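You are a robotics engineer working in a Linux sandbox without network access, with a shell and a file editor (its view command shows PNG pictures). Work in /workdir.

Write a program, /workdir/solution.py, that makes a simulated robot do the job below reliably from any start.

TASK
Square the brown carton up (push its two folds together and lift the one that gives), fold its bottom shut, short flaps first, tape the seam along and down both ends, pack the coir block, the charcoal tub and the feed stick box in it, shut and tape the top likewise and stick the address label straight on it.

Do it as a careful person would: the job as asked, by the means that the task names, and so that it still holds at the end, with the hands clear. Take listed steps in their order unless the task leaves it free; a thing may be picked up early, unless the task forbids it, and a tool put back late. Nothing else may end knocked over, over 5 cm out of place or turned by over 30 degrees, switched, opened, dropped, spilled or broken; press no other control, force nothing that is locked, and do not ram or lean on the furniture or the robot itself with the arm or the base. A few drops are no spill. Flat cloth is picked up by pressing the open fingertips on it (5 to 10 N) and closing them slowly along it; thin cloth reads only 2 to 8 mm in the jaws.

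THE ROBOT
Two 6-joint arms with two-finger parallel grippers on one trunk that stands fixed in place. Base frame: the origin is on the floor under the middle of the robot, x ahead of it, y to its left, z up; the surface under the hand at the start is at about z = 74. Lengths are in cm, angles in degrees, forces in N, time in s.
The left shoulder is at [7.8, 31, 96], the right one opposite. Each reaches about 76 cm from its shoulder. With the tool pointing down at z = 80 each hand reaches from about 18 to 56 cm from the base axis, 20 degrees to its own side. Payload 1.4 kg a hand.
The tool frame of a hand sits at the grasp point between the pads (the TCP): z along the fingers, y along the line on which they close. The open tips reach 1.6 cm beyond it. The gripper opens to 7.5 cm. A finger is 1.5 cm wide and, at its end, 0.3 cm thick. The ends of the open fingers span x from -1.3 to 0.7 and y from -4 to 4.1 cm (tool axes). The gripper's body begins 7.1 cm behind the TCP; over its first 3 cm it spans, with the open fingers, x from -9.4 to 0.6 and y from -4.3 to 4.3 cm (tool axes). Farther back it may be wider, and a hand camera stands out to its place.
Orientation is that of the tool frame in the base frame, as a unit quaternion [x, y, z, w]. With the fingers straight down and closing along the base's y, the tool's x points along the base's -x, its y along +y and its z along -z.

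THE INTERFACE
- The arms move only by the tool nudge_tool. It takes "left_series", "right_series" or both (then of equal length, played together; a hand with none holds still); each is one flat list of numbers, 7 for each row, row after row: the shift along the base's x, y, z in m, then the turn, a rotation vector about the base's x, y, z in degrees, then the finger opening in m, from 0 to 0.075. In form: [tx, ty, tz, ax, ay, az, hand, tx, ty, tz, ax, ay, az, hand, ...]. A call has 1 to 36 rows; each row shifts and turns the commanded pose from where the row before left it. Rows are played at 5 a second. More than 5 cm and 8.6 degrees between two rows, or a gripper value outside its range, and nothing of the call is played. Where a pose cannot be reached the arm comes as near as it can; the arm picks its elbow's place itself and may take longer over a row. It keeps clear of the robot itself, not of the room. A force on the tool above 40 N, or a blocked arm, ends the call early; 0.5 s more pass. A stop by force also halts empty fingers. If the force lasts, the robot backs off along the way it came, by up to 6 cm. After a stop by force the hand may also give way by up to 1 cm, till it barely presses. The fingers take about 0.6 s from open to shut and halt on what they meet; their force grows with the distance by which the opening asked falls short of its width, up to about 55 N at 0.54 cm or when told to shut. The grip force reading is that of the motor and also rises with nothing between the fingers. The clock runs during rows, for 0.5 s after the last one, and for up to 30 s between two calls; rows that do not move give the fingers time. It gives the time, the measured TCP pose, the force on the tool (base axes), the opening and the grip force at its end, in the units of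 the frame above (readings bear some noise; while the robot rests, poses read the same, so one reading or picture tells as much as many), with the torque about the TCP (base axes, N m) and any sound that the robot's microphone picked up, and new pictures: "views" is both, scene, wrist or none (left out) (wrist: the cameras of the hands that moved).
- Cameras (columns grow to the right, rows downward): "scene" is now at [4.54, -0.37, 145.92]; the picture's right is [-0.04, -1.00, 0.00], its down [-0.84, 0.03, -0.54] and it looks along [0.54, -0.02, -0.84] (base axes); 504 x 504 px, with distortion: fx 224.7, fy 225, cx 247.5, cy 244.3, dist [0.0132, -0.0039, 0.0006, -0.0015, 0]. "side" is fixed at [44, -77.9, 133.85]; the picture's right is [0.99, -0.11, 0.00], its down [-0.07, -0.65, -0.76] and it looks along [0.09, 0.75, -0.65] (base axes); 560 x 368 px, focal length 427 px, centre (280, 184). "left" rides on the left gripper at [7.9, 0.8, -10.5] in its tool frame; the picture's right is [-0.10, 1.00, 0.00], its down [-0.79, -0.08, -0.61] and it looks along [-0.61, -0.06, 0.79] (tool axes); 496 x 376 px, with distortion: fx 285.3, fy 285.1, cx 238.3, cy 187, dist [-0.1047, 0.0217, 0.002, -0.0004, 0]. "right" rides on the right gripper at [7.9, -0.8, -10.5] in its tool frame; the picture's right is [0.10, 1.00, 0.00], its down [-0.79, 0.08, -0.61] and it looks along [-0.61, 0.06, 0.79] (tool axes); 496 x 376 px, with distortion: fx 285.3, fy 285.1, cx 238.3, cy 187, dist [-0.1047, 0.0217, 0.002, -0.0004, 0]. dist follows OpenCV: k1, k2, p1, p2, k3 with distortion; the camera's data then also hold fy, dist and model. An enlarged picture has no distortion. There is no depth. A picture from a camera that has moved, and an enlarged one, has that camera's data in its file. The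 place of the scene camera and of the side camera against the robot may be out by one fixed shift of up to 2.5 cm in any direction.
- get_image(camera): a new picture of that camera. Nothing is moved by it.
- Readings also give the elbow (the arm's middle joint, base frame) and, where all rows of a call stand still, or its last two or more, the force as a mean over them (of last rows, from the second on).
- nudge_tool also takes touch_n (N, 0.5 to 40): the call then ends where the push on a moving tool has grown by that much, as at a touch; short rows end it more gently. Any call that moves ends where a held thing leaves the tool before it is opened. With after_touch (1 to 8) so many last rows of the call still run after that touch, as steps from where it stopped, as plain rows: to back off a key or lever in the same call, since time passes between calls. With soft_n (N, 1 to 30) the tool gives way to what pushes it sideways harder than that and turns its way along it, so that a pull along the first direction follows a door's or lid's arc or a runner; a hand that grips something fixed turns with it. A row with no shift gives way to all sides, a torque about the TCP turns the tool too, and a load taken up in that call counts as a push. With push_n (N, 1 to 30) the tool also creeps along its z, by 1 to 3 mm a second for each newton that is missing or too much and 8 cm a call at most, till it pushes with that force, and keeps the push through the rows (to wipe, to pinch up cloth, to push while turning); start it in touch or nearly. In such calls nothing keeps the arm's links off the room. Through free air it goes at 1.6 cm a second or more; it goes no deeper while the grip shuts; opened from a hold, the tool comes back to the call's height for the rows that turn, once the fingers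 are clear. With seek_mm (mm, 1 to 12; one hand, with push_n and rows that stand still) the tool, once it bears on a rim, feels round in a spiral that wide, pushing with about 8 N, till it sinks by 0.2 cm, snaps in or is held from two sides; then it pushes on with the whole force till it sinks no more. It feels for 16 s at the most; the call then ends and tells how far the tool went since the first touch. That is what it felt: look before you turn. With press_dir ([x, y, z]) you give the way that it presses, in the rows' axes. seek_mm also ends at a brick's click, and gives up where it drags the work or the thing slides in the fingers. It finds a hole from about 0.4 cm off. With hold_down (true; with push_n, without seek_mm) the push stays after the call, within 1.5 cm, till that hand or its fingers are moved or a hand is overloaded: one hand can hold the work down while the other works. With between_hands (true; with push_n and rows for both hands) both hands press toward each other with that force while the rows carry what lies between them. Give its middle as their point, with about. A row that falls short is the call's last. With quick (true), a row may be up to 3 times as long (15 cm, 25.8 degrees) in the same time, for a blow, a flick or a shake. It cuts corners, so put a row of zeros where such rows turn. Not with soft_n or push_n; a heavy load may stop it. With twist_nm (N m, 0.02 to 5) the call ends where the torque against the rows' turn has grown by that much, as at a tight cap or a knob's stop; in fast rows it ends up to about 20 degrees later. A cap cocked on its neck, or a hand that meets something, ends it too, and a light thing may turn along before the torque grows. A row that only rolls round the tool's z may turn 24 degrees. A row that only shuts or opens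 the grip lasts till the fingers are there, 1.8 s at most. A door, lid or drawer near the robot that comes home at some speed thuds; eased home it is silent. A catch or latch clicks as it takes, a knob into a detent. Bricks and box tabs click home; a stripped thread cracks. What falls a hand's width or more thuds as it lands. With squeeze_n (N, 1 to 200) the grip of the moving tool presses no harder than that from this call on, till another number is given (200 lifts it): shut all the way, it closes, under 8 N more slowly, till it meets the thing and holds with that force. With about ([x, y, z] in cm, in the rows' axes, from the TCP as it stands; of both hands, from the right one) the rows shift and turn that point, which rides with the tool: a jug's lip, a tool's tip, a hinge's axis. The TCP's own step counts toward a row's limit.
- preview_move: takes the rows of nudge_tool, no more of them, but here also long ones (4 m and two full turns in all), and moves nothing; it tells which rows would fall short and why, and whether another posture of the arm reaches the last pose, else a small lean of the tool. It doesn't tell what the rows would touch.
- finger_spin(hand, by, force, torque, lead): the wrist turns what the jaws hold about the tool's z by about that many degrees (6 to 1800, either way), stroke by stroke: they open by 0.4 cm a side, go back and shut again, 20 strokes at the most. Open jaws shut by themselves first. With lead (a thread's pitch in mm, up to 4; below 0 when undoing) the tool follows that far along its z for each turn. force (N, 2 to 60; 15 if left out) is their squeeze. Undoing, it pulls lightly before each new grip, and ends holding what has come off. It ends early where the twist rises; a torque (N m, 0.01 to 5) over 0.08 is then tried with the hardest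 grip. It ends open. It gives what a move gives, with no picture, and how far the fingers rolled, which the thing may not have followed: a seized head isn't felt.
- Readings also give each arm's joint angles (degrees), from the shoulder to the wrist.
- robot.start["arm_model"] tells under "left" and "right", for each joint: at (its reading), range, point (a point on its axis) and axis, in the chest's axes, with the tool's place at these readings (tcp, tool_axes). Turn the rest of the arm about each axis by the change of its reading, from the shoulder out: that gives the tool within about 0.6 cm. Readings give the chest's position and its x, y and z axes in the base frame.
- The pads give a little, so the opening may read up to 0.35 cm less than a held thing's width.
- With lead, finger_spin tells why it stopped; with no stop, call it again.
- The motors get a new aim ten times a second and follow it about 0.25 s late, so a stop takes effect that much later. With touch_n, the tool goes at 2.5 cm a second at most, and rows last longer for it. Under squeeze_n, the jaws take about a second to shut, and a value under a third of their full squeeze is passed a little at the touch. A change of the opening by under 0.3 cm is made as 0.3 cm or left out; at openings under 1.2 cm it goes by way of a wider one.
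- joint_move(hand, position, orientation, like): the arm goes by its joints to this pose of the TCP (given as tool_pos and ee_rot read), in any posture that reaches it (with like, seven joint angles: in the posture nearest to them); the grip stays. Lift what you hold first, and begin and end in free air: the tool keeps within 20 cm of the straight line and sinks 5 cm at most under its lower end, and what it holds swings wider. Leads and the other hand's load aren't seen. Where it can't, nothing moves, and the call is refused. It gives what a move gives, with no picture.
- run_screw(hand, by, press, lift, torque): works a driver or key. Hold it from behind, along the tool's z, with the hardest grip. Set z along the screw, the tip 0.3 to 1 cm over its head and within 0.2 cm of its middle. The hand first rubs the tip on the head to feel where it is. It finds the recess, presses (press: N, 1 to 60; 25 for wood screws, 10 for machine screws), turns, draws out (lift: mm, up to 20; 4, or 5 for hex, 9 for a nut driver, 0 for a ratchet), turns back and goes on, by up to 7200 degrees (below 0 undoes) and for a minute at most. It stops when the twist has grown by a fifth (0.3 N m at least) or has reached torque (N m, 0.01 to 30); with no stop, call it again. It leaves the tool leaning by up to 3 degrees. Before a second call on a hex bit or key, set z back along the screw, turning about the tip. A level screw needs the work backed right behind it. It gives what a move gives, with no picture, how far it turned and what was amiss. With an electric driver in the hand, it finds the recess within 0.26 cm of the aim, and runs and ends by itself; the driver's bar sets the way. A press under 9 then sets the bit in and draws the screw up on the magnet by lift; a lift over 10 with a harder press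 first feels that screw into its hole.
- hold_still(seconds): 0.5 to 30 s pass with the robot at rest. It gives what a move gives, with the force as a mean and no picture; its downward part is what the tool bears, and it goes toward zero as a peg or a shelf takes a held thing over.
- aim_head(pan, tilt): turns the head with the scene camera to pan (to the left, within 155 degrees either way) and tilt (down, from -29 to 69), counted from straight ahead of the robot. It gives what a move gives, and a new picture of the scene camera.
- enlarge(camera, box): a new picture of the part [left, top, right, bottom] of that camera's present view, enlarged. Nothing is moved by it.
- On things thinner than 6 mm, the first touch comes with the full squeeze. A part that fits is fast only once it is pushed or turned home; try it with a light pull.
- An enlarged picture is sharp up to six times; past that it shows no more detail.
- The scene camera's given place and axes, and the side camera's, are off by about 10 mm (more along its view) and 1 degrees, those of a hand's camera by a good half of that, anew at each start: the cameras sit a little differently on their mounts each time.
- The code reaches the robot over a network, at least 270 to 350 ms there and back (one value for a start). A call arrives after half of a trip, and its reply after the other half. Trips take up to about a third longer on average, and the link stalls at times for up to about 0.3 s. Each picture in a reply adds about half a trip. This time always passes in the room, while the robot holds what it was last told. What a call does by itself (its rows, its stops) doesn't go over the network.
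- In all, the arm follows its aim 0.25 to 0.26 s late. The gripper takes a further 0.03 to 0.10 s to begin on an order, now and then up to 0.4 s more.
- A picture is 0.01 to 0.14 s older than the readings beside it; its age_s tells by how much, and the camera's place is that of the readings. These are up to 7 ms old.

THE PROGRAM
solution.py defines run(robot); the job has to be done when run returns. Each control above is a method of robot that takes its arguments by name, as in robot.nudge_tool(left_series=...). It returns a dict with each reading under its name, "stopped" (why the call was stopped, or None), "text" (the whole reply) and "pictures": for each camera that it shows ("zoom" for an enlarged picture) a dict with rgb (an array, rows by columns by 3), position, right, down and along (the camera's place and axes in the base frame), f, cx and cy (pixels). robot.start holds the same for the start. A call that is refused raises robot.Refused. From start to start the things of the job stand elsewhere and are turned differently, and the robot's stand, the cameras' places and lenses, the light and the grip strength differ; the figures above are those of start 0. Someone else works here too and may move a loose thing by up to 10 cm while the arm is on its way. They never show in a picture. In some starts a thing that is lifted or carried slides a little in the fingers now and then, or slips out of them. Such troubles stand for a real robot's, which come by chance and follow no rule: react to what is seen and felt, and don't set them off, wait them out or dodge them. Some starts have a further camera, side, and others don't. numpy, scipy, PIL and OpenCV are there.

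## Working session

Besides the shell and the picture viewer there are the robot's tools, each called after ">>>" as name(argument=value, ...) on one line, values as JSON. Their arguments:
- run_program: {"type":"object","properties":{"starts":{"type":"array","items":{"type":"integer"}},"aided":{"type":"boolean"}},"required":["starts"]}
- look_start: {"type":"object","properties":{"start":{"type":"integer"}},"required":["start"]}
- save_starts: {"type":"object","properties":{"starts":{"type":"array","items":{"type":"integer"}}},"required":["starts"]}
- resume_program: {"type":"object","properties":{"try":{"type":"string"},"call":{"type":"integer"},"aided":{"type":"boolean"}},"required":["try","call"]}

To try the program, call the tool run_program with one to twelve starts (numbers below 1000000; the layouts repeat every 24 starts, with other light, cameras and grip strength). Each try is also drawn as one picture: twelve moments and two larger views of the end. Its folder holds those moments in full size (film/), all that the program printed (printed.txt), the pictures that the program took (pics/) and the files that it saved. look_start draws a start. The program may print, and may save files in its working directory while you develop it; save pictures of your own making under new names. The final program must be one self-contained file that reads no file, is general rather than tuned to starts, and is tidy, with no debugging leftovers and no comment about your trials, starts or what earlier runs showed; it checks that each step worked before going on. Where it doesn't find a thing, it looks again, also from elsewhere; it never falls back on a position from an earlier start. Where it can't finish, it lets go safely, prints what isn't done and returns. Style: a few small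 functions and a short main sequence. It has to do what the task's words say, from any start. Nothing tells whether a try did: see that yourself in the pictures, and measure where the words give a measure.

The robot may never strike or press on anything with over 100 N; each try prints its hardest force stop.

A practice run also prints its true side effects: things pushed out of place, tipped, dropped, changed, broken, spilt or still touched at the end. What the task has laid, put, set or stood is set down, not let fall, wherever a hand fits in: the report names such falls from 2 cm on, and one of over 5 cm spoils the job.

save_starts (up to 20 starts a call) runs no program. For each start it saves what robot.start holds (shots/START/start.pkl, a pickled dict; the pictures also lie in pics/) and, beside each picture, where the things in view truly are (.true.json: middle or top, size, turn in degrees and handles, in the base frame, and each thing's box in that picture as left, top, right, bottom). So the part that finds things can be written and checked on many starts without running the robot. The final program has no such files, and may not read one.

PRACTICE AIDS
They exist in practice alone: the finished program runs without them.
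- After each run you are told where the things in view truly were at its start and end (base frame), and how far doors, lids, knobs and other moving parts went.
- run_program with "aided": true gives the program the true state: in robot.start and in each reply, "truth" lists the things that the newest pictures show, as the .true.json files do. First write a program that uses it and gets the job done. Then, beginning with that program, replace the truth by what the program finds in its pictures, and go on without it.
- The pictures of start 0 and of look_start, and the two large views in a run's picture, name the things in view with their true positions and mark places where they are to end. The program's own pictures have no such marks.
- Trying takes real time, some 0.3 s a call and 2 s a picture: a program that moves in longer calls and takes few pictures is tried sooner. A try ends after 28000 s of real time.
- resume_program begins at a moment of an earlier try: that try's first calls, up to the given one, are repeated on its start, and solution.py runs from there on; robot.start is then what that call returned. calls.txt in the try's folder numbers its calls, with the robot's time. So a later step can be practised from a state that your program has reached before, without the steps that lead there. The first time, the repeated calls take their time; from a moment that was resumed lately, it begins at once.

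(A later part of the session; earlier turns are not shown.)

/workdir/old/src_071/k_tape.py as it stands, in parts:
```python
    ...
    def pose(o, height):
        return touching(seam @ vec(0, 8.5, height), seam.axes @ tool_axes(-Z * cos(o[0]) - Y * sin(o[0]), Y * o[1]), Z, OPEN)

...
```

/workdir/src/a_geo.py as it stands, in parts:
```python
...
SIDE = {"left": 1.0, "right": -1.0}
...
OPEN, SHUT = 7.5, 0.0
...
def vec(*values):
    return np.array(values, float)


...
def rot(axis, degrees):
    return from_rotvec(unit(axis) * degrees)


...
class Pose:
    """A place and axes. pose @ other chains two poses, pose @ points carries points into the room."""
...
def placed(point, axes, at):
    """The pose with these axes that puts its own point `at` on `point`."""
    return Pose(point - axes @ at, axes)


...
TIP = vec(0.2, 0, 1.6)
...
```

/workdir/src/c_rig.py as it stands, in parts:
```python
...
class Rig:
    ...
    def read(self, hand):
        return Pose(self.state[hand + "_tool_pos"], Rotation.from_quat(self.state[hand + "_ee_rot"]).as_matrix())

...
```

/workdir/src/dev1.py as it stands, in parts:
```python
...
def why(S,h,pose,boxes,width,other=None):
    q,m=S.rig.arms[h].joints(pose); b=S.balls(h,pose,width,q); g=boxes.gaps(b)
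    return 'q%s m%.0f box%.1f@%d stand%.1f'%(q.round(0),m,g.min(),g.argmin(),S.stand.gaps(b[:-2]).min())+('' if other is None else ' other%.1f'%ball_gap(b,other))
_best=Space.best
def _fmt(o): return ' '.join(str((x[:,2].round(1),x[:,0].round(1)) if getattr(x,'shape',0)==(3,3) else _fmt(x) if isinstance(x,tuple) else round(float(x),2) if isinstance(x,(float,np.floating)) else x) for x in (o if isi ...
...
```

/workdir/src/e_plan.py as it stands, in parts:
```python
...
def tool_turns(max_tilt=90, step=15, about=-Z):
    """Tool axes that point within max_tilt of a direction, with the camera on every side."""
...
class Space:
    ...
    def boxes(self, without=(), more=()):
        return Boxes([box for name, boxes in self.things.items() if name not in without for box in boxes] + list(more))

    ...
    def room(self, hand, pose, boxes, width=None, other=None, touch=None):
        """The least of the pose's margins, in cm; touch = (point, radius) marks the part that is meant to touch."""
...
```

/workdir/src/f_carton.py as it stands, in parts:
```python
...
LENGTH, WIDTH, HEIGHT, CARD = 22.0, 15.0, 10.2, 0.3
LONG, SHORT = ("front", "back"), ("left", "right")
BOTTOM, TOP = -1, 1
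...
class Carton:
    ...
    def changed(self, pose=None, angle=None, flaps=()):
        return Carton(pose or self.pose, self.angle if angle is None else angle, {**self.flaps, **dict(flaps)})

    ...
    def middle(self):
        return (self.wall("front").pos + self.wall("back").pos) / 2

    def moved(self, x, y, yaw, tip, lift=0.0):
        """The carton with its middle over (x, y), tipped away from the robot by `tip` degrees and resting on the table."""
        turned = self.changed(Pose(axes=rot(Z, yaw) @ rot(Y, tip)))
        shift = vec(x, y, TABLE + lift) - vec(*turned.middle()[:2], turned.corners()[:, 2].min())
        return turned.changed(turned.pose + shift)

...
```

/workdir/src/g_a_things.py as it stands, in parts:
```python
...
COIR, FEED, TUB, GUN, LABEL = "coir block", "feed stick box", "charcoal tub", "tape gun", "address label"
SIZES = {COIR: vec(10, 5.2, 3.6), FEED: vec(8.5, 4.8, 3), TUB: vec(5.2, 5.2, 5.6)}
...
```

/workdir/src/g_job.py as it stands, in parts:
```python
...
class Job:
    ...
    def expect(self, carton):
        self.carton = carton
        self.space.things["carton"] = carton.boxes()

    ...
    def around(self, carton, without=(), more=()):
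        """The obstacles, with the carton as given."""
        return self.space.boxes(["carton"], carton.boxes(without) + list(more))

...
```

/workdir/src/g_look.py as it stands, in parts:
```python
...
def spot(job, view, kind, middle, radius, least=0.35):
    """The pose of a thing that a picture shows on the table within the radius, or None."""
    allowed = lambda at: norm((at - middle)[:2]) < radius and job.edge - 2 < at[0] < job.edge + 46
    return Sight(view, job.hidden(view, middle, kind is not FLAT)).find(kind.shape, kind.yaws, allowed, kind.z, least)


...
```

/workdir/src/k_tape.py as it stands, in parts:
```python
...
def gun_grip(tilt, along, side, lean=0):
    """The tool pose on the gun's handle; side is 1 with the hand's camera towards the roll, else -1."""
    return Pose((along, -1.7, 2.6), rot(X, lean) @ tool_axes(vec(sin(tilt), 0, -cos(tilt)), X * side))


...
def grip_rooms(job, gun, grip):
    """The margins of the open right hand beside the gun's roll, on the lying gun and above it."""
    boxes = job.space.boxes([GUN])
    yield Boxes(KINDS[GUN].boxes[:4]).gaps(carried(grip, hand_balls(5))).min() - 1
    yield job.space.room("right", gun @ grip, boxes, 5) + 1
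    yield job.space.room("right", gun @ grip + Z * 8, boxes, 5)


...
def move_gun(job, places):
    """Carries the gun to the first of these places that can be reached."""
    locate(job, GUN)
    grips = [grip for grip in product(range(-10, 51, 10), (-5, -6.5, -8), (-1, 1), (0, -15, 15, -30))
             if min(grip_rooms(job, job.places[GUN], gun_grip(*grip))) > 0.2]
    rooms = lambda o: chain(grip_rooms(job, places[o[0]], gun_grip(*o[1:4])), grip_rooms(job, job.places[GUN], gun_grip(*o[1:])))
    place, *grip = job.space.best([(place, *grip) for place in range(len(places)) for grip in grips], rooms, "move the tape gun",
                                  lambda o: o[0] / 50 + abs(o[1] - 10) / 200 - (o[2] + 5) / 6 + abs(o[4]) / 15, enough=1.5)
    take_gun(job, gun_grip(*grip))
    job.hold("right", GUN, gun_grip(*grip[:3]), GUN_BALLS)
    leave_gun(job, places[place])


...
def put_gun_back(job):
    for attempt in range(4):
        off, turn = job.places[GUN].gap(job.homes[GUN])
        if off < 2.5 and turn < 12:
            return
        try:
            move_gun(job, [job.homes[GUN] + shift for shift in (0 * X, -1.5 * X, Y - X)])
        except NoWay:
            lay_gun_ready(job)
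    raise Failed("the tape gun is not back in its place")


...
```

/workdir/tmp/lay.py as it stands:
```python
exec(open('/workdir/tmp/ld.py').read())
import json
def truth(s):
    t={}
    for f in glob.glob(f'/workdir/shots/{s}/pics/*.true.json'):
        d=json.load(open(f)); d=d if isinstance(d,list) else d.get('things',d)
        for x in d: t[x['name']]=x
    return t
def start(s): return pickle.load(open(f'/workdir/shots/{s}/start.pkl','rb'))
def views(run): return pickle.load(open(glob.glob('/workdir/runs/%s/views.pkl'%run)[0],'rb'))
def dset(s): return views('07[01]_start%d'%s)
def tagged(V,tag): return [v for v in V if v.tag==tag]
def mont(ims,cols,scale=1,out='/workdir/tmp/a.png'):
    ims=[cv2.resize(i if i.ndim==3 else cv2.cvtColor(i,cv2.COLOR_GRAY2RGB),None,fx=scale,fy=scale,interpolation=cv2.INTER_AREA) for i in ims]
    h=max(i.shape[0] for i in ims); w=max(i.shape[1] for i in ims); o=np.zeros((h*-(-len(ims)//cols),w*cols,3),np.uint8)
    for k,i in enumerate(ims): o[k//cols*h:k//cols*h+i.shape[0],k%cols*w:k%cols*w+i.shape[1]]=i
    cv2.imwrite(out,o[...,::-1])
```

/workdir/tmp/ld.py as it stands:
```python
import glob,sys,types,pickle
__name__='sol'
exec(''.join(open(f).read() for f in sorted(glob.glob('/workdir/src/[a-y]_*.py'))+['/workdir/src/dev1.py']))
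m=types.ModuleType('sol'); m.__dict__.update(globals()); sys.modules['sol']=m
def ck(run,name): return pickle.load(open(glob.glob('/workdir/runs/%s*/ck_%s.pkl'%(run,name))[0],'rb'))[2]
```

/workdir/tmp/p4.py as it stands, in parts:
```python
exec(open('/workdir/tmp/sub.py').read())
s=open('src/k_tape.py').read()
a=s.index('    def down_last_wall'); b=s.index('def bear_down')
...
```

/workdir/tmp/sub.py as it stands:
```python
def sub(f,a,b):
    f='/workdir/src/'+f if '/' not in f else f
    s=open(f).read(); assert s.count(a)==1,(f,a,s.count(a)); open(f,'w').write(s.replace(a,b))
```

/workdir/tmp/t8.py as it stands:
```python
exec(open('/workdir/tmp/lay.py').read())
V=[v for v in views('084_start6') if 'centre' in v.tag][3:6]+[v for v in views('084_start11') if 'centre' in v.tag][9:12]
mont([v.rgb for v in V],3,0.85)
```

```bash
cd /workdir; for s in $(seq 0 23); do echo -n "$s: "; grep -h "make room" /tmp/dry/$s/log.txt | cut -c30-70 | tr '\n' ' ';  grep -h "push a flap" /tmp/dry/$s/log.txt | grep -v " 5.3 " | sed 's/.*)) //; s/ [0-9]*s$//' | tr '\n' '|'; grep -h "move the tape gun" /tmp/dry/$s/log.txt | sed 's/.*tape gun //; s/ [0-9]*s$//' | tr '\n' '|' | cut -c1-90; echo; done | grep -v '^$'; tail -20 /tmp/dry/17/log.txt | cut -c1-200; python -c "
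import pickle; print(pickle.load(open('tmp/layouts.pkl','rb'))[17])"
```

```text
0:  [ 43. -23.  34.] room 9.2 0s 5 0 room 0.4|5 0 room 2.4|6 0 room 0.8|6 0 room 1.6|0 50 -5 -1 0 room 1.4|0 50 -5 -1 0 room 1.4|
1:  [ 43. -23.  34.] room 7.6 0s 5 0 room 0.4|5 0 room 2.4|6 0 room 0.8|6 0 room 1.6|0 50 -5 -1 0 room 1.4|0 50 -5 -1 0 room 1.4|
2:  [ 43. -21.  35.] room 10.9 0s 5 2.5 room 0.9|5 2.5 room 1.8|5 0 room 1.2|5 0 room 1.4|0 50 -5 -1 0 room 1.4|0 50 -5 -1 0 room 1.4|
3:  [ 43. -21.  35.] room 15.2 0s 5 2.5 room 0.9|5 2.5 room 1.8|5 0 room 1.2|5 0 room 1.4|0 50 -5 -1 0 room 1.4|1 40 -5 -1 0 room 0.5|
4:  [ 43. -25.  33.] room 6.5 0s 5 0 room 0.5|5 0 room 1.5|6 0 room 0.8|6 0 room 1.9|0 50 -5 -1 0 room 1.4|0 50 -5 -1 0 room 1.4|
5:  [ 43. -21.  35.] room 12.0 0s 5 2.5 room 0.9|5 2.5 room 1.8|5 0 room 1.2|5 0 room 1.4|0 50 -5 -1 0 room 1.4|0 50 -5 -1 0 room 1.4|
6:  [ 43. -21.  35.] room 6.2 0s 5 2.5 room 0.9|5 2.5 room 1.8|5 0 room 1.2|5 0 room 1.4|0 50 -5 -1 0 room 1.4|0 50 -5 -1 0 room 1.4|
7:  [ 43. -25.  33.] room 3.6 0s 5 0 room 0.5|5 0 room 1.5|6 0 room 0.8|6 0 room 1.9|1 50 -5 -1 0 room 1.4|0 50 -5 -1 0 room 1.4|
8:  [ 43. -25.  33.] room 4.4 0s 5 0 room 0.5|5 0 room 1.5|6 0 room 0.8|6 0 room 1.9|1 50 -5 -1 0 room 1.4|0 50 -5 -1 0 room 1.4|
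9:  [ 43. -21.  35.] room 1.9 0s 5 2.5 room 0.9|5 2.5 room 1.8|5 0 room 1.2|5 0 room 1.4|0 50 -5 -1 0 room 1.4|0 50 -5 -1 0 room 1.4|
10:  [ 43. -25.  33.] room 8.5 0s 5 0 room 0.5|5 0 room 1.5|6 0 room 0.8|6 0 room 1.9|0 50 -5 -1 0 room 1.4|0 50 -5 -1 0 room 1.4|
11:  [ 43. -25.  33.] room 5.8 0s 5 0 room 0.5|5 0 room 1.5|6 0 room 0.8|6 0 room 1.9|0 50 -5 -1 0 room 1.4|0 50 -5 -1 0 room 1.4|
12:  [ 43. -21.  35.] room 14.6 0s 5 2.5 room 0.9|5 2.5 room 1.8|5 0 room 1.2|5 0 room 1.4|0 50 -5 -1 0 room 1.4|0 50 -5 -1 0 room 1.4|
13:  [ 43. -21.  35.] room 4.3 0s 5 2.5 room 0.9|5 2.5 room 1.8|5 0 room 1.2|5 0 room 1.4|0 50 -5 -1 0 room 1.4|0 50 -5 -1 0 room 1.4|
14:  [ 43. -21.  35.] room 8.9 0s 5 2.5 room 0.9|5 2.5 room 1.8|5 0 room 1.2|5 0 room 1.4|0 50 -5 -1 0 room 1.4|0 50 -5 -1 0 room 1.4|
15:  [ 43. -21.  35.] room 7.4 0s 5 2.5 room 0.9|5 2.5 room 1.8|5 0 room 1.2|5 0 room 1.4|0 50 -5 -1 0 room 1.4|0 50 -5 -1 0 room 1.4|
16:  [ 47.5 -23.   34. ] room 9.0 0s 5 0 room 0.5|5 0 room 1.5|5 0 room 0.3|5 0 room 1.8|0 50 -5 -1 0 room 1.4|0 50 -5 -1 0 room 1.4|
17:  [ 43. -21.  35.] room 0.3 0s 5 2.5 room 0.9|5 2.5 room 1.8|5 0 room 1.2|5 0 room 1.4|0 10 -8 -1 15 room 0.2|0 20 -8 1 0 [ 4.64  0.94 -0.06  4.64  2.03  3.74]|0 20 -8 1 -15 [ 4
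18:  [ 43. -23.  34.] room 8.5 0s 5 0 room 0.4|5 0 room 2.4|6 0 room 0.8|6 0 room 1.6|0 50 -5 -1 0 room 1.4|0 50 -5 -1 0 room 1.4|
19:  [ 43. -25.  33.] room 7.3 0s 5 0 room 0.5|5 0 room 1.5|6 0 room 0.8|6 0 room 1.9|0 50 -5 -1 0 room 1.4|0 50 -5 -1 0 room 1.4|
20:  [ 47.5 -21.   35. ] room 8.2 0s 5 2.5 room 0.4|5 2.5 room 1.7|6 0 room 0.2|6 0 room 1.7|0 50 -5 -1 0 room 1.4|0 50 -5 -1 0 room 1.4|
21:  [ 47.5 -25.   33. ] room 1.7 0s 5 0 room 0.4|5 0 room 1.9|5 0 room 0.2|5 0 room 1.7|1 50 -5 -1 0 room 1.4|0 50 -5 -1 0 room 1.4|
22:  [ 43. -21.  35.] room 2.9 0s 5 2.5 room 0.9|5 2.5 room 1.8|5 0 room 1.2|5 0 room 1.4|0 50 -5 -1 0 room 1.4|0 50 -5 -1 0 room 1.4|
23:  [ 47.5 -25.   33. ] room 1.7 0s 5 0 room 0.4|5 0 room 1.9|5 0 room 0.2|5 0 room 1.7|1 50 -5 -1 0 room 1.4|0 50 -5 -1 0 room 1.4|
   > hold the flaps (array([ 0. , -0.6, -0.8]), array([ 0. ,  0.8, -0.6])) room 2.1 0s
   > hold the carton (array([ 0. , -0.7, -0.7]), array([-0.6,  0.5, -0.6])) 7 room 1.1 1s
    strip  . . . . . . . . . . . . . . . . . . . . . . . . | . . . .
-- 13 tape the top done, call 351, t 865, real 57
   no move the tape gun 0 20 -8 1 0 [ 4.64  0.94 -0.06  4.64  2.03  3.74]
   no move the tape gun 0 20 -8 1 -15 [ 4.64  0.94 -0.06  4.64  1.4   7.88]
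   no move the tape gun 0 20 -8 1 0 [ 4.64  0.94 -0.06  4.64  2.03  3.74]
   no move the tape gun 0 20 -8 1 -15 [ 4.64  0.94 -0.06  4.64  1.4   7.88]
   no move the tape gun 0 20 -8 1 0 [ 4.64  0.94 -0.06  4.64  2.03  3.74]
   no move the tape gun 0 20 -8 1 -15 [ 4.64  0.94 -0.06  4.64  1.4   7.88]
   no move the tape gun 0 20 -8 1 0 [ 4.64  0.94 -0.06  4.64  2.03  3.74]
   no move the tape gun 0 20 -8 1 -15 [ 4.64  0.94 -0.06  4.64  1.4   7.88]
Traceback (most recent call last):
  File "solution.py", line 2623, in run
    if _ONCE: globals()[step.__name__](job,*args)
              ~~~~~~~~~~~~~~~~~~~~~~~~^^^^^^^^^^^
  File "solution.py", line 1888, in put_gun_back
    raise Failed("the tape gun is not back in its place")
sol.Failed: the tape gun is not back in its place

{'edge': 19.5, 'flat': (np.float64(33.56651068026083), np.float64(-8.265442762244767), -25.53743439063632), 'poster': (np.float64(62.50000000000002), np.float64(-15.0), 0.0), 'coir block': (np.float64(24.4), np.float64(11.3), -155.0), 'feed stick box': (np.float64(34.4), np.float64(12.4), 88.0), 'charcoal tub': (np.float64(22.7), np.float64(22.4), -88.0), 'tape gun': (np.float64(32.4), np.float64(-44.3), 1.0), 'address label': (np.float64(44.6), np.float64(15.0), 22.0)}
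```

```bash
cd /workdir; cat > tmp/p5.py <<'EOF'
exec(open('/workdir/tmp/lay.py').read())
job=pickle.load(open('/tmp/dry/17/ck_0.pkl','rb'))[2]
g=job.places[GUN]
for side in(-1,1):
  for along in(-5,-6.5,-8,-9.5,-11):
    print(side,along,' | '.join('%d: %s'%(t,np.array(list(grip_rooms(job,g,gun_grip(t,along,side)))).round(1)) for t in range(-10,51,10)))
print(why(job.space,'right',g@gun_grip(20,-8,-1),job.space.boxes([GUN]),5),why(job.space,'right',g@gun_grip(20,-8,-1)+Z*8,job.space.boxes([GUN]),5))
print(why(job.space,'right',g@gun_grip(40,-5,-1),job.space.boxes([GUN]),5),why(job.space,'right',g@gun_grip(40,-5,-1)+Z*8,job.space.boxes([GUN]),5))
L=pickle.load(open('tmp/layouts.pkl','rb'))
print([tuple(np.round(L[s][GUN]).astype(int).tolist()) for s in range(24)])
EOF
python tmp/p5.py; grep "move the tape" runs/084_start17/log.txt; sed -n '/^def pick_up/,/^$/p;/^def confirm(/,/^$/p;/^def locate/,/^$/p' src/g_look.py
```

```text
-1 -5 -10: [-2.4  2.   6.7] | 0: [-1.5  2.   5.3] | 10: [-0.7  0.8  2.9] | 20: [-0.2 -0.8  0.5] | 30: [ 0.4 -2.1 -2. ] | 40: [ 1.  -2.5 -3.5] | 50: [ 1.4 -2.5 -3.5]
-1 -6.5 -10: [-2.1  2.   6.7] | 0: [-1.4  1.2  4.5] | 10: [-0.3 -0.7  2.3] | 20: [ 0.7 -2.3  0.1] | 30: [ 1.7 -2.5 -2.1] | 40: [ 2.5 -2.4 -3.4] | 50: [ 2.9 -2.4 -3.4]
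-1 -8 -10: [-1.7  1.9  5.9] | 0: [-0.1 -0.3  3.9] | 10: [ 0.9 -2.2  2. ] | 20: [ 1.9 -2.5  0.1] | 30: [ 3.  -2.4 -2.1] | 40: [ 4.  -2.4 -3.4] | 50: [ 4.4 -2.6 -3.4]
-1 -9.5 -10: [-1.7  0.4  5.3] | 0: [-0.1 -1.8  3.6] | 10: [ 1.4 -2.5  2. ] | 20: [ 2.9 -2.4  0.1] | 30: [ 4.3 -2.4 -2.1] | 40: [ 5.4 -2.4 -3.4] | 50: [ 5.9 -2.7 -3.4]
-1 -11 -10: [-1.2 -1.1  5. ] | 0: [ 0.4 -2.5  3.6] | 10: [ 2.1 -2.4  2. ] | 20: [ 3.7 -2.4  0.1] | 30: [ 5.4 -2.4 -2.1] | 40: [ 6.8 -2.4 -3.4] | 50: [ 7.4 -2.7 -3.4]
1 -5 -10: [ 1.5 -3.5 -4.5] | 0: [ 2.  -2.5 -3.5] | 10: [ 1.8 -1.5 -2.5] | 20: [ 1.6 -0.6 -1.6] | 30: [ 1.5  0.1 -0.9] | 40: [ 1.3  0.7 -0.3] | 50: [ 1.2 -4.5 -3.1]
1 -6.5 -10: [ 2.9 -3.1 -4.1] | 0: [ 3.5 -2.  -3. ] | 10: [ 3.3 -0.9 -1.9] | 20: [ 3.1  0.1 -0.9] | 30: [ 3.  -3.3 -2.1] | 40: [ 2.8 -3.7 -2.3] | 50: [ 2.7 -4.2 -3.1]
1 -8 -10: [ 4.  -2.6 -3.6] | 0: [ 5.  -1.4 -2.4] | 10: [ 4.8 -0.2 -1.2] | 20: [ 4.6  0.9 -0.1] | 30: [ 4.5 -3.2 -3.6] | 40: [ 4.3 -3.5 -3.7] | 50: [ 4.2 -3.9 -3.5]
1 -9.5 -10: [ 4. -2. -3.] | 0: [ 5.6 -0.7 -1.7] | 10: [ 6.3  0.6 -0.4] | 20: [ 6.1 -3.2 -3.6] | 30: [ 6.  -3.2 -4.2] | 40: [ 5.8 -3.3 -4.2] | 50: [ 5.7 -3.4 -4.2]
1 -11 -10: [ 4.  -1.4 -2.4] | 0: [ 5.7 -0.  -1. ] | 10: [ 7.5 -3.3 -3.7] | 20: [ 7.6 -3.8 -4.8] | 30: [ 7.5 -4.  -5. ] | 40: [ 7.3 -3.9 -4.9] | 50: [ 7.2 -3.5 -4.5]
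q[-44.  12. 148.   6. -14. -43.] m27 box0.9@0 stand-2.0 q[-44.  -4. 140.  30. -14. -43.] m35 box8.9@0 stand1.6
q[-49.  13. 157. -18. -29. -42.] m18 box1.0@0 stand-2.0 q[-49.  -9. 150.  10. -29. -42.] m25 box9.0@0 stand-2.0
[(47, -49, 5), (45, -50, 4), (46, -43, 12), (52, -37, 1), (45, -53, -15), (40, -42, -9), (39, -51, 5), (50, -61, -1), (49, -59, 10), (41, -52, -11), (46, -47, 6), (45, -60, 5), (50, -45, 13), (40, -53, -2), (45, -52, 8), (45, -45, 4), (55, -49, 19), (32, -44, 1), (43, -52, 5), (46, -52, 1), (56, -48, 2), (55, -60, 4), (50, -55, 15), (57, -60, -4)]
   > move the tape gun 0 0 -5 -1 0 room 0.5 0s
   > move the tape gun 0 0 -5 -1 0 room 0.5 0s
   > move the tape gun 0 0 -5 -1 0 room 0.5 0s
   > move the tape gun 0 0 -5 -1 0 room 0.5 0s
   > move the tape gun 0 10 -5 -1 0 room 0.5 0s
   > move the tape gun 0 10 -5 -1 0 room 0.5 0s
   > move the tape gun 0 10 -5 -1 0 room 0.5 0s
def locate(job, name, middle=None, radius=14):
    """Looks for a thing round where it was; else farther off, and then more closely where it is found."""
    kind, middle = KINDS[name], job.places[name].pos if middle is None else middle
    pose = radius <= 20 and spot(job, job.rig.zoom(around_point(middle, radius)), kind, middle, radius)
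    if not pose:
        pose = search(job, kind, search(job, kind, middle, 30, name).pos, 18 if name == GUN else 12, name)
    job.put(name, pose)

def confirm(job, view, name):
    """Checks in a new picture that a thing still lies there, and gives the small shift that it shows."""
    before = job.places[name]
    pose = look_again(job, view, KINDS[name], before)
    if pose is None:
        raise Failed("the %s was not under the hand" % name)
    job.put(name, pose)
    return pose @ before.inverse()

def pick_up(job, hand, name, pose, grip, balls, thickness, opening, squeeze):
    """Comes down on a thing, making sure on the way that it is still there, and lifts it."""
    rig = job.rig
    job.space.travel(hand, pose @ grip + Z * 7, width=opening, rest=1)
    pose = confirm(job, rig.look(hand), name) @ pose
    if not rig.feel(hand, [pose @ grip + Z * 4.5, pose @ grip], 1.2, 14):
        raise Failed("the hand met something on its way to the " + name)
    confirm(job, rig.look(hand), name)
    if abs(rig.set_grip(hand, SHUT, squeeze_n=squeeze) - thickness) > 0.6:
        raise Failed("the hand missed the " + name)
    job.hold(hand, name, grip, balls)
    rig.move({hand: rig.aim(hand) + Z * 5}, speed=1.5, rest=1)
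    if abs(rig.width(hand) - thickness) > 0.6:
        raise Failed("the %s slipped" % name)
```

```bash
cd /workdir; cat > tmp/p5.py <<'EOF'
exec(open('/workdir/tmp/lay.py').read())
job=pickle.load(open('/tmp/dry/17/ck_0.pkl','rb'))[2]
g=job.places[GUN]
for lean in(15,22,30):
  for along in(-6.5,-8,-9.5):
    print(lean,along,' | '.join('%d: %s'%(t,np.array(list(grip_rooms(job,g,gun_grip(t,along,-1,lean)))).round(1)) for t in range(-10,31,10)))
for sh,tu in((vec(2,-2,0),0),(vec(0,0,0),14),(vec(2,-2,0),14),(vec(2.5,0,0),0)):
  p=(g@Pose(axes=rot(Z,tu)))+sh
  for along in(-6.5,-8):
    print(sh,tu,along,' | '.join('%d: %s'%(t,np.array(list(grip_rooms(job,p,gun_grip(t,along,-1)))).round(1)) for t in range(0,41,10)))
EOF
python tmp/p5.py; grep -A12 "^KINDS\|GUN" src/g_a_things.py | head -50; grep -B1 -A3 "Trouble" runs/084_start17/log.txt | head -40 | cut -c1-200
```

```text
15 -6.5 -10: [-1.7  1.4  5. ] | 0: [-0.7  1.4  5. ] | 10: [0.2 0.7 2.9] | 20: [ 1.2 -0.3  0.8] | 30: [ 1.9 -0.8 -1.2]
15 -8 -10: [-0.8  1.4  5.2] | 0: [0.2 1.3 4.5] | 10: [1.2 0.2 2.6] | 20: [ 2.3 -0.3  0.8] | 30: [ 3.3 -0.8 -1.2]
15 -9.5 -10: [-0.8  1.4  5.4] | 0: [0.6 0.7 4.2] | 10: [2.1 0.2 2.6] | 20: [ 3.5 -0.2  0.8] | 30: [ 4.6 -0.8 -1.2]
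22 -6.5 -10: [-1.4  1.1  3.9] | 0: [-0.5  1.1  5.3] | 10: [0.4 1.1 3.3] | 20: [1.4 0.7 1.2] | 30: [ 2.  -0.1 -0.7]
22 -8 -10: [-0.5  1.1  4.1] | 0: [0.4 1.1 4.9] | 10: [1.4 1.1 3.1] | 20: [2.4 0.7 1.2] | 30: [ 3.4 -0.  -0.6]
22 -9.5 -10: [-0.5  1.1  4.3] | 0: [0.9 1.1 4.6] | 10: [2.2 1.1 3.1] | 20: [3.6 0.8 1.3] | 30: [ 4.7 -0.  -0.6]
30 -6.5 -10: [-1.1  0.9  2.6] | 0: [-0.3  0.9  3.9] | 10: [0.6 0.8 3.9] | 20: [1.4 0.8 1.8] | 30: [2.  0.8 0. ]
30 -8 -10: [-0.4  0.9  2.9] | 0: [0.5 0.9 4. ] | 10: [1.5 0.8 3.6] | 20: [2.5 0.8 1.9] | 30: [3.5 0.8 0. ]
30 -9.5 -10: [-0.3  0.9  3.1] | 0: [1.  0.9 4.1] | 10: [2.3 0.8 3.6] | 20: [3.7 0.8 1.9] | 30: [4.7 0.8 0.1]
[ 2. -2.  0.] 0 -6.5 0: [-1.4  2.   5.8] | 10: [-0.3  1.8  3.5] | 20: [0.7 0.5 1.1] | 30: [ 1.7 -0.3 -0.9] | 40: [ 2.5 -0.4 -1.4]
[ 2. -2.  0.] 0 -8 0: [-0.1  2.   5. ] | 10: [0.9 0.5 2.8] | 20: [ 1.9 -0.3  0.7] | 30: [ 3.  -0.4 -1. ] | 40: [ 4.  -0.4 -1.4]
[0. 0. 0.] 14 -6.5 0: [-1.4  2.   5.5] | 10: [-0.3  1.9  3.7] | 20: [0.7 1.9 2.2] | 30: [1.7 2.  1.4] | 40: [2.5 2.  1.5]
[0. 0. 0.] 14 -8 0: [-0.1  2.   5.1] | 10: [0.9 1.9 3.6] | 20: [1.9 1.9 2.5] | 30: [3.  2.  1.8] | 40: [4.  2.  1.8]
[ 2. -2.  0.] 14 -6.5 0: [-1.4  2.   7.5] | 10: [-0.3  1.9  5.8] | 20: [0.7 1.9 4.4] | 30: [1.7 2.  3.6] | 40: [2.5 2.  3.5]
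[ 2. -2.  0.] 14 -8 0: [-0.1  2.   6.9] | 10: [0.9 1.9 5.4] | 20: [1.9 1.9 4.3] | 30: [3.  2.  3.8] | 40: [4.  2.  3.8]
[2.5 0.  0. ] 0 -6.5 0: [-1.4  2.   5.9] | 10: [-0.3  1.8  3.5] | 20: [0.7 0.2 1. ] | 30: [ 1.7 -1.1 -1.5] | 40: [ 2.5 -2.  -3. ]
[2.5 0.  0. ] 0 -8 0: [-0.1  2.   5. ] | 10: [0.9 0.3 2.7] | 20: [ 1.9 -1.3  0.3] | 30: [ 3.  -2.4 -2.1] | 40: [ 4.  -2.4 -3.4]
COIR, FEED, TUB, GUN, LABEL = "coir block", "feed stick box", "charcoal tub", "tape gun", "address label"
SIZES = {COIR: vec(10, 5.2, 3.6), FEED: vec(8.5, 4.8, 3), TUB: vec(5.2, 5.2, 5.6)}
ROLL, ROLLER = vec(3.75, 0.95, 2.9), vec(14.2, -5.1, 3)
LABEL_HALF = vec(5.7, 3.8, 0)

# How a thing looks, how it may be turned, the height of its frame, the boxes that it takes up, and its upper edges.
Kind = namedtuple("Kind", "shape yaws z boxes rim")


def rim_of(*parts):
    """The edges round the upper faces of boxes and drums."""
    loops = [cv2.convexHull(np.float32(part[:, :2]))[:, 0] @ np.eye(2, 3) + Z * part[:, 2].max() for part in parts]
    return Edges([(a, b, cross(b - a, Z)) for loop in loops for a, b in zip(loop, np.roll(loop, -1, 0))])
--
GUN_SHAPE = [(drum_points(*ROLL[:2], 5.4, 0.4, 5.4), "rust"), (drum_points(*ROLL[:2], 3.8, 5.4, 5.6), "green"),
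             (box_points((-15.3, -2.8, 1.4), (-2.2, -0.6, 4.6)), "green")]
KINDS = {
    COIR: good_kind(COIR, [(box_points((low, -2.6, 0), (high, 2.6, 3.6)), colour)
                           for low, high, colour in ((-5, -2.7, "rust"), (2.7, 5, "rust"), (-2.7, 2.7, "plain"))]),
    FEED: good_kind(FEED, [(box_points((-4.25, -2.4, 0), (4.25, 2.4, 3)), "yellow")]),
    TUB: good_kind(TUB, [(drum_points(0, 0, 2.6, 0, 5.6), "dark")], [0]),
    GUN: Kind(GUN_SHAPE, range(-30, 121, 30), TABLE,
              [(Pose(ROLL, rot(Z, angle)), vec(5, 2.1, 2.9)) for angle in (0, 45, 90, 135)]
              + [(Pose((-8.75, -1.7, 3)), vec(6.55, 1.1, 1.6)), (Pose((13.5, -4.3, 2.9)), vec(2, 2, 2.9))],
              rim_of(*(points for points, _ in GUN_SHAPE))),
    LABEL: Kind([(box_points((-3.3, -6, -7.5), (8.5, 6, 0)), "dark"), (box_points(-LABEL_HALF, LABEL_HALF), "plain")],
                range(-45, 46, 30), TABLE + 7.5,
                [(Pose((2.6, 0, -3.75)), vec(5.9, 6, 3.75)), (Pose((-4.5, 0, -0.15)), vec(1.2, 3.8, 0.25))],
                rim_of(box_points(-LABEL_HALF, LABEL_HALF)))}
FLAT = Kind([(box_points((-12.7, -26, 0), (12.7, 11, 0.8)), "card")], range(-60, 61, 20), TABLE, [], FLAT_EDGES)
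  !! #48 pick_up:1147 feel. ["stopped in row 3 (right hand): the force on the tool changed by as much as was asked; the commanded pose now lies on the row's line, as far along as the tool got"]
Trouble: the hand met something on its way to the tape gun.
    locate:1104  tape g P(32.1,-44.4,74.0;0) err [-0.4 -0.1] -1
   > move the tape gun 0 0 -5 -1 0 room 0.5 0s
    confirm:1138  tape g P(32.7,-44.7,74.0;0) err [ 0.2 -0.4] -1
--
  !! #59 pick_up:1147 feel. ["stopped in row 3 (right hand): the force on the tool changed by as much as was asked; the commanded pose now lies on the row's line, as far along as the tool got"]
Trouble: the hand met something on its way to the tape gun.
    locate:1104  tape g P(31.9,-44.4,74.0;-1) err [-0.6 -0.1] -2
   > move the tape gun 0 0 -5 -1 0 room 0.5 0s
    confirm:1138  tape g P(32.8,-44.8,74.0;0) err [ 0.3 -0.5] -1
--
  !! #72 pick_up:1147 feel. ["stopped in row 3 (right hand): the force on the tool changed by as much as was asked; the commanded pose now lies on the row's line, as far along as the tool got"]
Trouble: the hand met something on its way to the tape gun.
    locate:1104  tape g P(32.0,-44.3,74.0;0) err [-0.6 -0. ] -1
   > move the tape gun 0 0 -5 -1 0 room 0.5 0s
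    confirm:1138  tape g P(32.8,-44.8,74.0;0) err [ 0.2 -0.5] -1
--
  !! #295 down_last_wall:1954 _rol. ['right hand out of reach, approached as far as the arm can: row 1 (row 1: the arm would meet the other arm; short by 0.7 cm and 1.0 degrees)']
Trouble: the tape gun did not get over the last edge.
    saw C[ 41.2 -21.   31.7  90. ] roll 0 z 0.0 ang 87 bb=88 fb=89 lb=90 rb=91 q0.82  err [-0.2 -0.4 -0.4 -0.2] ang -1 
    locate:1104  tape g P(33.2,-62.1,74.0;35) err [-0.8  0.1] -2
    confirm:1138  tape g P(34.0,-62.9,74.0;37) err [-0.  -0.7] -0
--
    bear 1 calls [ 1.  4. 21.]
Trouble: the tape gun did not get over the last edge.
    saw C[ 41.3 -21.1  32.4  90. ] roll 0 z 0.0 ang 88 bb=88 fb=89 lb=90 rb=91 q0.84  err [-0.4 -0.3 -0.5 -0. ] ang +0 
    locate:1104  tape g P(33.4,-62.2,74.0;35) err [-0.9  0.4] -2
    confirm:1138  tape g P(34.3,-63.4,74.0;36) err [ 0.  -0.8] -1
--
    bear 2 calls [-1.  4. 23.]
Trouble: the tape gun did not get over the last edge.
    saw C[ 41.3 -21.6  32.   90. ] roll 0 z 0.0 ang 89 bb=89 fb=89 lb=90 rb=91 q0.80  err [-0.4 -0.4 -0.7 -0.2] ang +1 
    locate:1104  tape g P(34.2,-62.5,74.0;36) err [-0.8  0.2] -2
    confirm:1138  tape g P(34.9,-63.5,74.0;38) err [-0.1 -0.8] 0
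--
  !! #782 pick_up:1147 feel. ["stopped in row 2 (right hand): the force on the tool changed by as much as was asked; the commanded pose now lies on the row's line, as far along as the tool got"]
Trouble: the hand met something on its way to the tape gun.
    saw C[ 42.  -20.3  24.5 270. ] roll 0 z -0.0 ang 88 bb=90 fb=90 lb=90 rb=90 bt=90 ft=90 lt=90 rt=90 q0.93  err [-0.4 -0.4 -0.4 -0. ] ang +0 
    locate:1104  tape g P(34.2,-62.5,74.0;38) err [-0.8  0.1] -2
```

```bash
cd /workdir; cat > tmp/p6.py <<'EOF'
exec(open('/workdir/tmp/sub.py').read())
sub('k_tape.py','(0, -15, 15, -30))','(0, -14, 14, -24, 24))')
sub('k_tape.py','''        if off < 2.5 and turn < 12:
            return
        try:
            move_gun(job, [job.homes[GUN] + shift for shift in (0 * X, -1.5 * X, Y - X)])
''','''        if off < 3 and turn < 20:
            return
        try:
            move_gun(job, [job.homes[GUN] @ Pose(shift, rot(Z, yaw)) for yaw in (0, 12, -12) for shift in (0 * X, -1.5 * X, Y - X)])
''')
EOF
python tmp/p6.py; cat > tmp/p2.py <<'EOF'
exec(open('/workdir/tmp/lay.py').read())
job=ck('084_start6',3); space=job.space; c0=job.carton; hand='right'
for n in SIZES: space.things.pop(n)
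for end,st in product((BOTTOM,TOP),((43,-23,34),(43,-25,33),(43,-21,35),(47.5,-23,34),(47.5,-21,35),(47.5,-21,26))):
  flap=('right',end); s0=21*(end==BOTTOM)
  carton=c0.changed(angle=86,flaps={('left',end):s0,('right',end):s0,('back',BOTTOM):-5 if end==BOTTOM else 90,('front',BOTTOM):0 if end==BOTTOM else 90, **({('left',BOTTOM):90,('right',BOTTOM):90} if end==TOP else {})}).moved(*st,180+90*end); job.expect(carton); o=''
  at=lambda a:carton.changed(flaps={(w,end):a for w in SHORT})
  fence = Pose(carton.middle(), carton.pose.axes) @ Pose(-Y * SIDE[hand] * 10), vec(30, 10, 15)
  keys = [(angle, job.around(at(angle), more=[fence])) for angle in np.linspace(100, s0-15, 6)]
  for spot in((6,0),(5,0),(5,2.5),(5,-2.5),(5,4),(5,-4)):
        def tip(angle,ax): return placed(carton.flap(*flap,angle)@vec(spot[0],0,CARD+.25)+carton.pose.axes[:,2]*spot[1],ax,TIP)
        rooms=lambda o:(space.room(hand,tip(a,o),b,SHUT,touch=(tip(a,o)@TIP,4)) for a,b in keys)
        b=_best(tool_turns(80,10),rooms,'',lambda o:0,2.5,-3); r=np.array(list(rooms(b))); k=r.argmin()
        o+='\n    %s %.1f k%d %s'%(spot,r.min(),k,why(space,hand,tip(keys[k][0],b),keys[k][1],SHUT))+' '+_fmt(b).replace('array','')
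  print(end,st,o)
EOF
time python tmp/p2.py
```

```text
-1 (43, -23, 34) 
    (6, 0) 0.0 k0 q[-17.  32.  91.  50. -61. -25.] m27 box-0.1@17 stand18.9 (([ 0.3,  0.8, -0.5]), ([-0.8,  0. , -0.5]))
    (5, 0) 0.5 k0 q[-19.  36.  86.  54. -61. -14.] m27 box-0.0@17 stand19.5 (([ 0.3,  0.8, -0.5]), ([-0.9,  0.2, -0.3]))
    (5, 2.5) 0.6 k0 q[-17.  35.  90.  47. -71. -52.] m17 box-0.1@17 stand20.3 (([ 0.3,  0.9, -0.3]), ([-0.5, -0.1, -0.9]))
    (5, -2.5) -0.5 k3 q[-27.  19. 115.  37. -60. 116.] m2 box-0.5@11 stand19.3 (([ 0.5,  0.7, -0.5]), ([0.4, 0.3, 0.9]))
    (5, 4) 0.8 k0 q[-15.  33.  93.  41. -70. -62.] m18 box-0.1@17 stand20.6 (([ 0.3,  0.9, -0.3]), ([-0.3, -0.3, -0.9]))
    (5, -4) 0.2 k0 q[-28.  24. 136. -10. -67. 115.] m2 box-0.6@25 stand12.6 (([ 0.6,  0.7, -0.3]), ([0.1, 0.4, 0.9]))
-1 (43, -25, 33) 
    (6, 0) -0.1 k5 q[-24.  44.  54.  88. -61. -55.] m-0 box0.0@0 stand18.6 (([ 0.3,  0.8, -0.5]), ([-0.7, -0.1, -0.7]))
    (5, 0) 0.1 k5 q[-25.  47.  53.  88. -61. -41.] m0 box-0.0@0 stand18.0 (([ 0.3,  0.8, -0.5]), ([-0.8,  0. , -0.5]))
    (5, 2.5) 0.4 k0 q[-17.  36.  83.  56. -61. -41.] m27 box-0.1@17 stand20.1 (([ 0.3,  0.8, -0.5]), ([-0.7, -0.1, -0.7]))
    (5, -2.5) -0.3 k0 q[-17.  19. 100.  61. -21. 119.] m-1 box-1.1@31 stand20.8 (([ 0.2,  0.3, -0.9]), ([0.7, 0.7, 0.3]))
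    (5, 4) 0.4 k0 q[-18.  36.  87.  51. -71. -70.] m17 box-0.1@17 stand20.1 (([ 0.3,  0.9, -0.3]), ([-0.3, -0.3, -0.9]))
    (5, -4) 0.1 k0 q[-32.  26. 131.  -0. -68. 108.] m10 box-0.6@25 stand13.3 (([ 0.6,  0.7, -0.3]), ([0.1, 0.4, 0.9]))
-1 (43, -21, 35) 
    (6, 0) 0.1 k0 q[-14.  30.  95.  44. -60. -20.] m28 box-0.1@17 stand19.0 (([ 0.3,  0.8, -0.5]), ([-0.8,  0. , -0.5]))
    (5, 0) 0.5 k0 q[-16.  34.  90.  48. -60.  -8.] m27 box-0.0@17 stand19.6 (([ 0.3,  0.8, -0.5]), ([-0.9,  0.2, -0.3]))
    (5, 2.5) 0.6 k0 q[-14.  32.  95.  37. -70. -44.] m18 box-0.1@17 stand20.7 (([ 0.3,  0.9, -0.3]), ([-0.5, -0.1, -0.9]))
    (5, -2.5) -0.3 k2 q[-18.  36.  77.  75. -41.  41.] m13 box-0.3@30 stand20.1 (([ 0.2,  0.6, -0.8]), ([-0.5,  0.7,  0.4]))
    (5, 4) 0.7 k0 q[-12.  31.  97.  32. -69. -54.] m19 box-0.1@17 stand20.9 (([ 0.3,  0.9, -0.3]), ([-0.3, -0.3, -0.9]))
    (5, -4) 0.1 k2 q[-26.  19. 133.  -5. -65. 105.] m13 box-0.6@9 stand15.4 (([ 0.6,  0.7, -0.3]), ([-0.1,  0.5,  0.8]))
-1 (47.5, -23, 34) 
    (6, 0) -0.0 k0 q[-10.  26.  95.  34. -43. -28.] m44 box-0.1@17 stand21.6 (([ 0.5,  0.6, -0.6]), ([-0.7, -0.2, -0.7]))
    (5, 0) 0.0 k0 q[-11.  27.  92.  36. -44. -29.] m44 box-0.1@17 stand21.4 (([ 0.5,  0.6, -0.6]), ([-0.7, -0.2, -0.7]))
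    (5, 2.5) 0.6 k0 q[-12.  37.  79.  49. -59. -61.] m28 box-0.1@17 stand19.9 (([ 0.3,  0.8, -0.5]), ([-0.3, -0.4, -0.9]))
    (5, -2.5) -0.5 k3 q[-18.  32.  75.  76. -31. 117.] m0 box-0.5@31 stand20.7 (([ 0.2,  0.5, -0.9]), ([0.7, 0.6, 0.5]))
    (5, 4) 0.8 k0 q[-13.  41.  79.  43. -70. -58.] m18 box-0.1@17 stand19.3 (([ 0.3,  0.9, -0.3]), ([-0.3, -0.3, -0.9]))
    (5, -4) 0.1 k0 q[-25.  31. 124. -10. -65. 106.] m11 box-0.6@26 stand16.7 (([ 0.6,  0.7, -0.3]), ([-0.1,  0.5,  0.8]))
-1 (47.5, -21, 35) 
    (6, 0) 0.1 k0 q[-13.  39.  81.  47. -59. -17.] m28 box-0.1@17 stand19.7 (([ 0.3,  0.8, -0.5]), ([-0.8,  0. , -0.5]))
    (5, 0) 0.5 k0 q[-14.  43.  76.  51. -60.  -5.] m28 box-0.0@17 stand19.0 (([ 0.3,  0.8, -0.5]), ([-0.9,  0.2, -0.3]))
    (5, 2.5) 0.6 k0 q[-12.  40.  82.  39. -69. -41.] m18 box-0.1@17 stand19.4 (([ 0.3,  0.9, -0.3]), ([-0.5, -0.1, -0.9]))
    (5, -2.5) -0.4 k5 q[   6.   18.  147.  -60.    9. -120.] m-2 box-4.6@52 stand11.1 (([ 1. , -0. , -0.2]), ([ 0.1, -0.8,  0.5]))
    (5, 4) 0.9 k0 q[ -8.  38.  80.  43. -58. -54.] m30 box-0.1@17 stand19.9 (([ 0.3,  0.8, -0.5]), ([-0.3, -0.4, -0.9]))
    (5, -4) 0.1 k2 q[-23.  25. 124.  -8. -63. 110.] m7 box-0.6@9 stand18.2 (([ 0.6,  0.7, -0.3]), ([-0.1,  0.5,  0.8]))
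-1 (47.5, -21, 26) 
    (6, 0) 0.4 k0 q[-13.  38.  82.  48. -60. -19.] m28 box-0.1@17 stand19.8 (([ 0.3,  0.8, -0.5]), ([-0.8,  0. , -0.5]))
    (5, 0) 0.9 k0 q[-15.  42.  77.  52. -60.  -7.] m28 box-0.0@17 stand19.2 (([ 0.3,  0.8, -0.5]), ([-0.9,  0.2, -0.3]))
    (5, 2.5) 1.7 k2 q[-12.  35.  76.  54. -59. -60.] m29 box-0.1@0 stand20.3 (([ 0.3,  0.8, -0.5]), ([-0.3, -0.4, -0.9]))
    (5, -2.5) 0.3 k0 q[ -5.  29.  81.  56. -25. -16.] m32 box0.0@17 stand21.1 (([ 0.3,  0.4, -0.9]), ([-0.9, -0.2, -0.4]))
    (5, 4) 2.0 k0 q[ -9.  35.  84.  42. -58. -71.] m30 box-0.1@0 stand20.3 (([ 0.3,  0.8, -0.5]), ([-0.1, -0.5, -0.9]))
    (5, -4) 0.0 k0 q[-21.  25. 139. -35. -54. 115.] m3 box-0.7@26 stand12.3 (([ 0.7,  0.6, -0.3]), ([-0.2,  0.7,  0.7]))
1 (43, -23, 34) 
    (6, 0) 0.5 k0 q[ -6.  36.  88.  53. -30. -34.] m35 box0.1@17 stand20.1 (([ 0.2,  0.5, -0.9]), ([-0.8, -0.4, -0.4]))
    (5, 0) 0.9 k0 q[-10.  41.  82.  56. -31.  -8.] m32 box0.1@17 stand19.4 (([ 0.2,  0.5, -0.9]), ([-1. ,  0. , -0.2]))
    (5, 2.5) 0.4 k0 q[ -5.  31.  93.  52. -19. -33.] m36 box0.2@17 stand18.9 (([ 0.2,  0.3, -0.9]), ([-0.8, -0.5, -0.3]))
    (5, -2.5) 0.7 k0 q[-11.  39.  87.  55. -51. -85.] m33 box-0.1@17 stand19.6 (([ 0.2,  0.7, -0.6]), ([-0.2, -0.6, -0.8]))
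    (5, 4) 0.6 k3 q[-31.  33. 129.  -5. -68. 109.] m9 box-0.7@24 stand13.1 (([ 0.6,  0.7, -0.3]), ([0.1, 0.4, 0.9]))
    (5, -4) 0.6 k0 q[-11.  44.  83.  53. -31.  65.] m35 box-0.1@18 stand18.8 (([ 0.2,  0.5, -0.9]), ([-0.3,  0.9,  0.4]))
1 (43, -25, 33) 
    (6, 0) 0.4 k0 q[ -9.  37.  87.  55. -31. -37.] m33 box0.1@17 stand20.0 (([ 0.2,  0.5, -0.9]), ([-0.8, -0.4, -0.4]))
    (5, 0) 0.5 k0 q[ -7.  37.  84.  56. -19. -20.] m32 box0.1@17 stand19.9 (([ 0.2,  0.3, -0.9]), ([-0.9, -0.2, -0.2]))
    (5, 2.5) 0.4 k0 q[ -9.  34.  90.  54. -20. -23.] m34 box0.2@17 stand18.4 (([ 0.2,  0.3, -0.9]), ([-0.9, -0.2, -0.2]))
    (5, -2.5) 0.7 k0 q[-16.  44.  84.  55. -31.  60.] m33 box-0.0@18 stand18.9 (([ 0.2,  0.5, -0.9]), ([-0.3,  0.9,  0.4]))
    (5, 4) 0.6 k0 q[-33.  51. 117.  29. -81. 107.] m7 box-0.6@24 stand13.3 (([ 0.5,  0.8, -0.2]), ([ 0.5, -0.1,  0.9]))
    (5, -4) 0.4 k0 q[-15.  43.  85.  54. -31.  76.] m34 box-0.1@18 stand18.9 (([ 0.2,  0.5, -0.9]), ([-0. ,  0.9,  0.5]))
1 (43, -21, 35) 
    (6, 0) 0.8 k0 q[ -6.  38.  87.  52. -30.  -4.] m36 box0.1@17 stand19.8 (([ 0.2,  0.5, -0.9]), ([-1. ,  0. , -0.2]))
    (5, 0) 0.9 k0 q[ -7.  40.  84.  54. -30.  -5.] m34 box0.1@17 stand19.6 (([ 0.2,  0.5, -0.9]), ([-1. ,  0. , -0.2]))
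    (5, 2.5) 0.6 k0 q[ -2.  31.  93.  51. -19. -30.] m37 box0.2@17 stand19.0 (([ 0.2,  0.3, -0.9]), ([-0.8, -0.5, -0.3]))
    (5, -2.5) 1.0 k0 q[ -8.  36.  94.  49. -51. -95.] m23 box-0.1@0 stand20.2 (([ 0.2,  0.7, -0.6]), ([ 0.1, -0.7, -0.7]))
    (5, 4) 0.5 k2 q[-27.  33. 134. -20. -66. 103.] m15 box-0.6@24 stand11.8 (([ 0.6,  0.7, -0.3]), ([-0.1,  0.5,  0.8]))
    (5, -4) 1.2 k5 q[ -15.   53.   57.   82.  -61. -109.] m6 box-0.2@3 stand17.3 (([ 0.2,  0.8, -0.5]), ([ 0.1, -0.5, -0.8]))
1 (47.5, -23, 34) 
    (6, 0) -0.0 k0 q[-12.  40.  89.  40. -49. -35.] m39 box-0.0@48 stand19.4 (([ 0.3,  0.7, -0.6]), ([-0.7, -0.2, -0.6]))
    (5, 0) -0.1 k0 q[ -7.  40.  82.  45. -26.  -3.] m35 box-0.1@59 stand19.5 (([ 0.3,  0.4, -0.9]), ([-0.9,  0.1, -0.3]))
    (5, 2.5) -0.2 k5 q[-14.  61.  32.  89. -31. -43.] m-1 box-0.5@4 stand16.0 (([ 0.2,  0.5, -0.9]), ([-0.8, -0.4, -0.4]))
    (5, -2.5) 0.0 k0 q[-15.  49.  84.  36. -70. -49.] m17 box-0.2@17 stand17.9 (([ 0.3,  0.9, -0.3]), ([-0.5, -0.1, -0.9]))
    (5, 4) 0.4 k3 q[-26.  31. 120.   3. -55. 111.] m7 box-0.5@8 stand17.9 (([ 0.6,  0.6, -0.5]), ([0.2, 0.5, 0.8]))
    (5, -4) 0.4 k0 q[-11.  42.  90.  32. -59. -74.] m29 box-0.2@17 stand19.2 (([ 0.3,  0.8, -0.5]), ([-0.1, -0.5, -0.9]))
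1 (47.5, -21, 35) 
    (6, 0) 0.0 k0 q[ -9.  39.  91.  36. -48. -31.] m39 box-0.0@17 stand19.6 (([ 0.3,  0.7, -0.6]), ([-0.7, -0.2, -0.6]))
    (5, 0) -0.0 k0 q[ -5.  39.  83.  44. -25.  -1.] m36 box-0.0@59 stand19.6 (([ 0.3,  0.4, -0.9]), ([-0.9,  0.1, -0.3]))
    (5, 2.5) 0.2 k0 q[ -6.  43.  77.  58. -30. -34.] m29 box0.1@17 stand19.1 (([ 0.2,  0.5, -0.9]), ([-0.8, -0.4, -0.4]))
    (5, -2.5) 0.2 k0 q[ -7.  45.  78.  55. -51. -94.] m24 box-0.1@0 stand18.8 (([ 0.2,  0.7, -0.6]), ([ 0.1, -0.7, -0.7]))
    (5, 4) 0.5 k2 q[-24.  38. 125. -21. -64. 109.] m9 box-0.6@24 stand15.3 (([ 0.6,  0.7, -0.3]), ([-0.1,  0.5,  0.8]))
    (5, -4) 0.3 k0 q[ -8.  40.  93.  26. -58. -69.] m30 box-0.2@17 stand19.4 (([ 0.3,  0.8, -0.5]), ([-0.1, -0.5, -0.9]))
1 (47.5, -21, 26) 
    (6, 0) 0.5 k0 q[ -4.  37.  88.  41. -25.  -0.] m42 box0.1@17 stand20.0 (([ 0.3,  0.4, -0.9]), ([-0.9,  0.1, -0.3]))
    (5, 0) 0.7 k0 q[ -5.  38.  86.  43. -25.  -1.] m39 box0.1@17 stand19.8 (([ 0.3,  0.4, -0.9]), ([-0.9,  0.1, -0.3]))
    (5, 2.5) 1.1 k0 q[ -2.  39.  81.  56. -19. -30.] m32 box0.2@17 stand19.7 (([ 0.2,  0.3, -0.9]), ([-0.8, -0.5, -0.3]))
    (5, -2.5) 1.2 k0 q[ -4.  41.  81.  53. -40. -91.] m27 box-0.0@0 stand19.4 (([ 0.2,  0.6, -0.8]), ([ 0.1, -0.8, -0.6]))
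    (5, 4) 0.3 k2 q[-23.  35. 137. -42. -55. 113.] m5 box-0.7@8 stand10.9 (([ 0.7,  0.6, -0.3]), ([-0.2,  0.7,  0.7]))
    (5, -4) 1.4 k0 q[-10.  42.  89.  31. -58. -57.] m29 box-0.2@17 stand19.1 (([ 0.3,  0.8, -0.5]), ([-0.3, -0.4, -0.9]))
real	2m31.927s
user	2m32.012s
sys	0m0.072s
```

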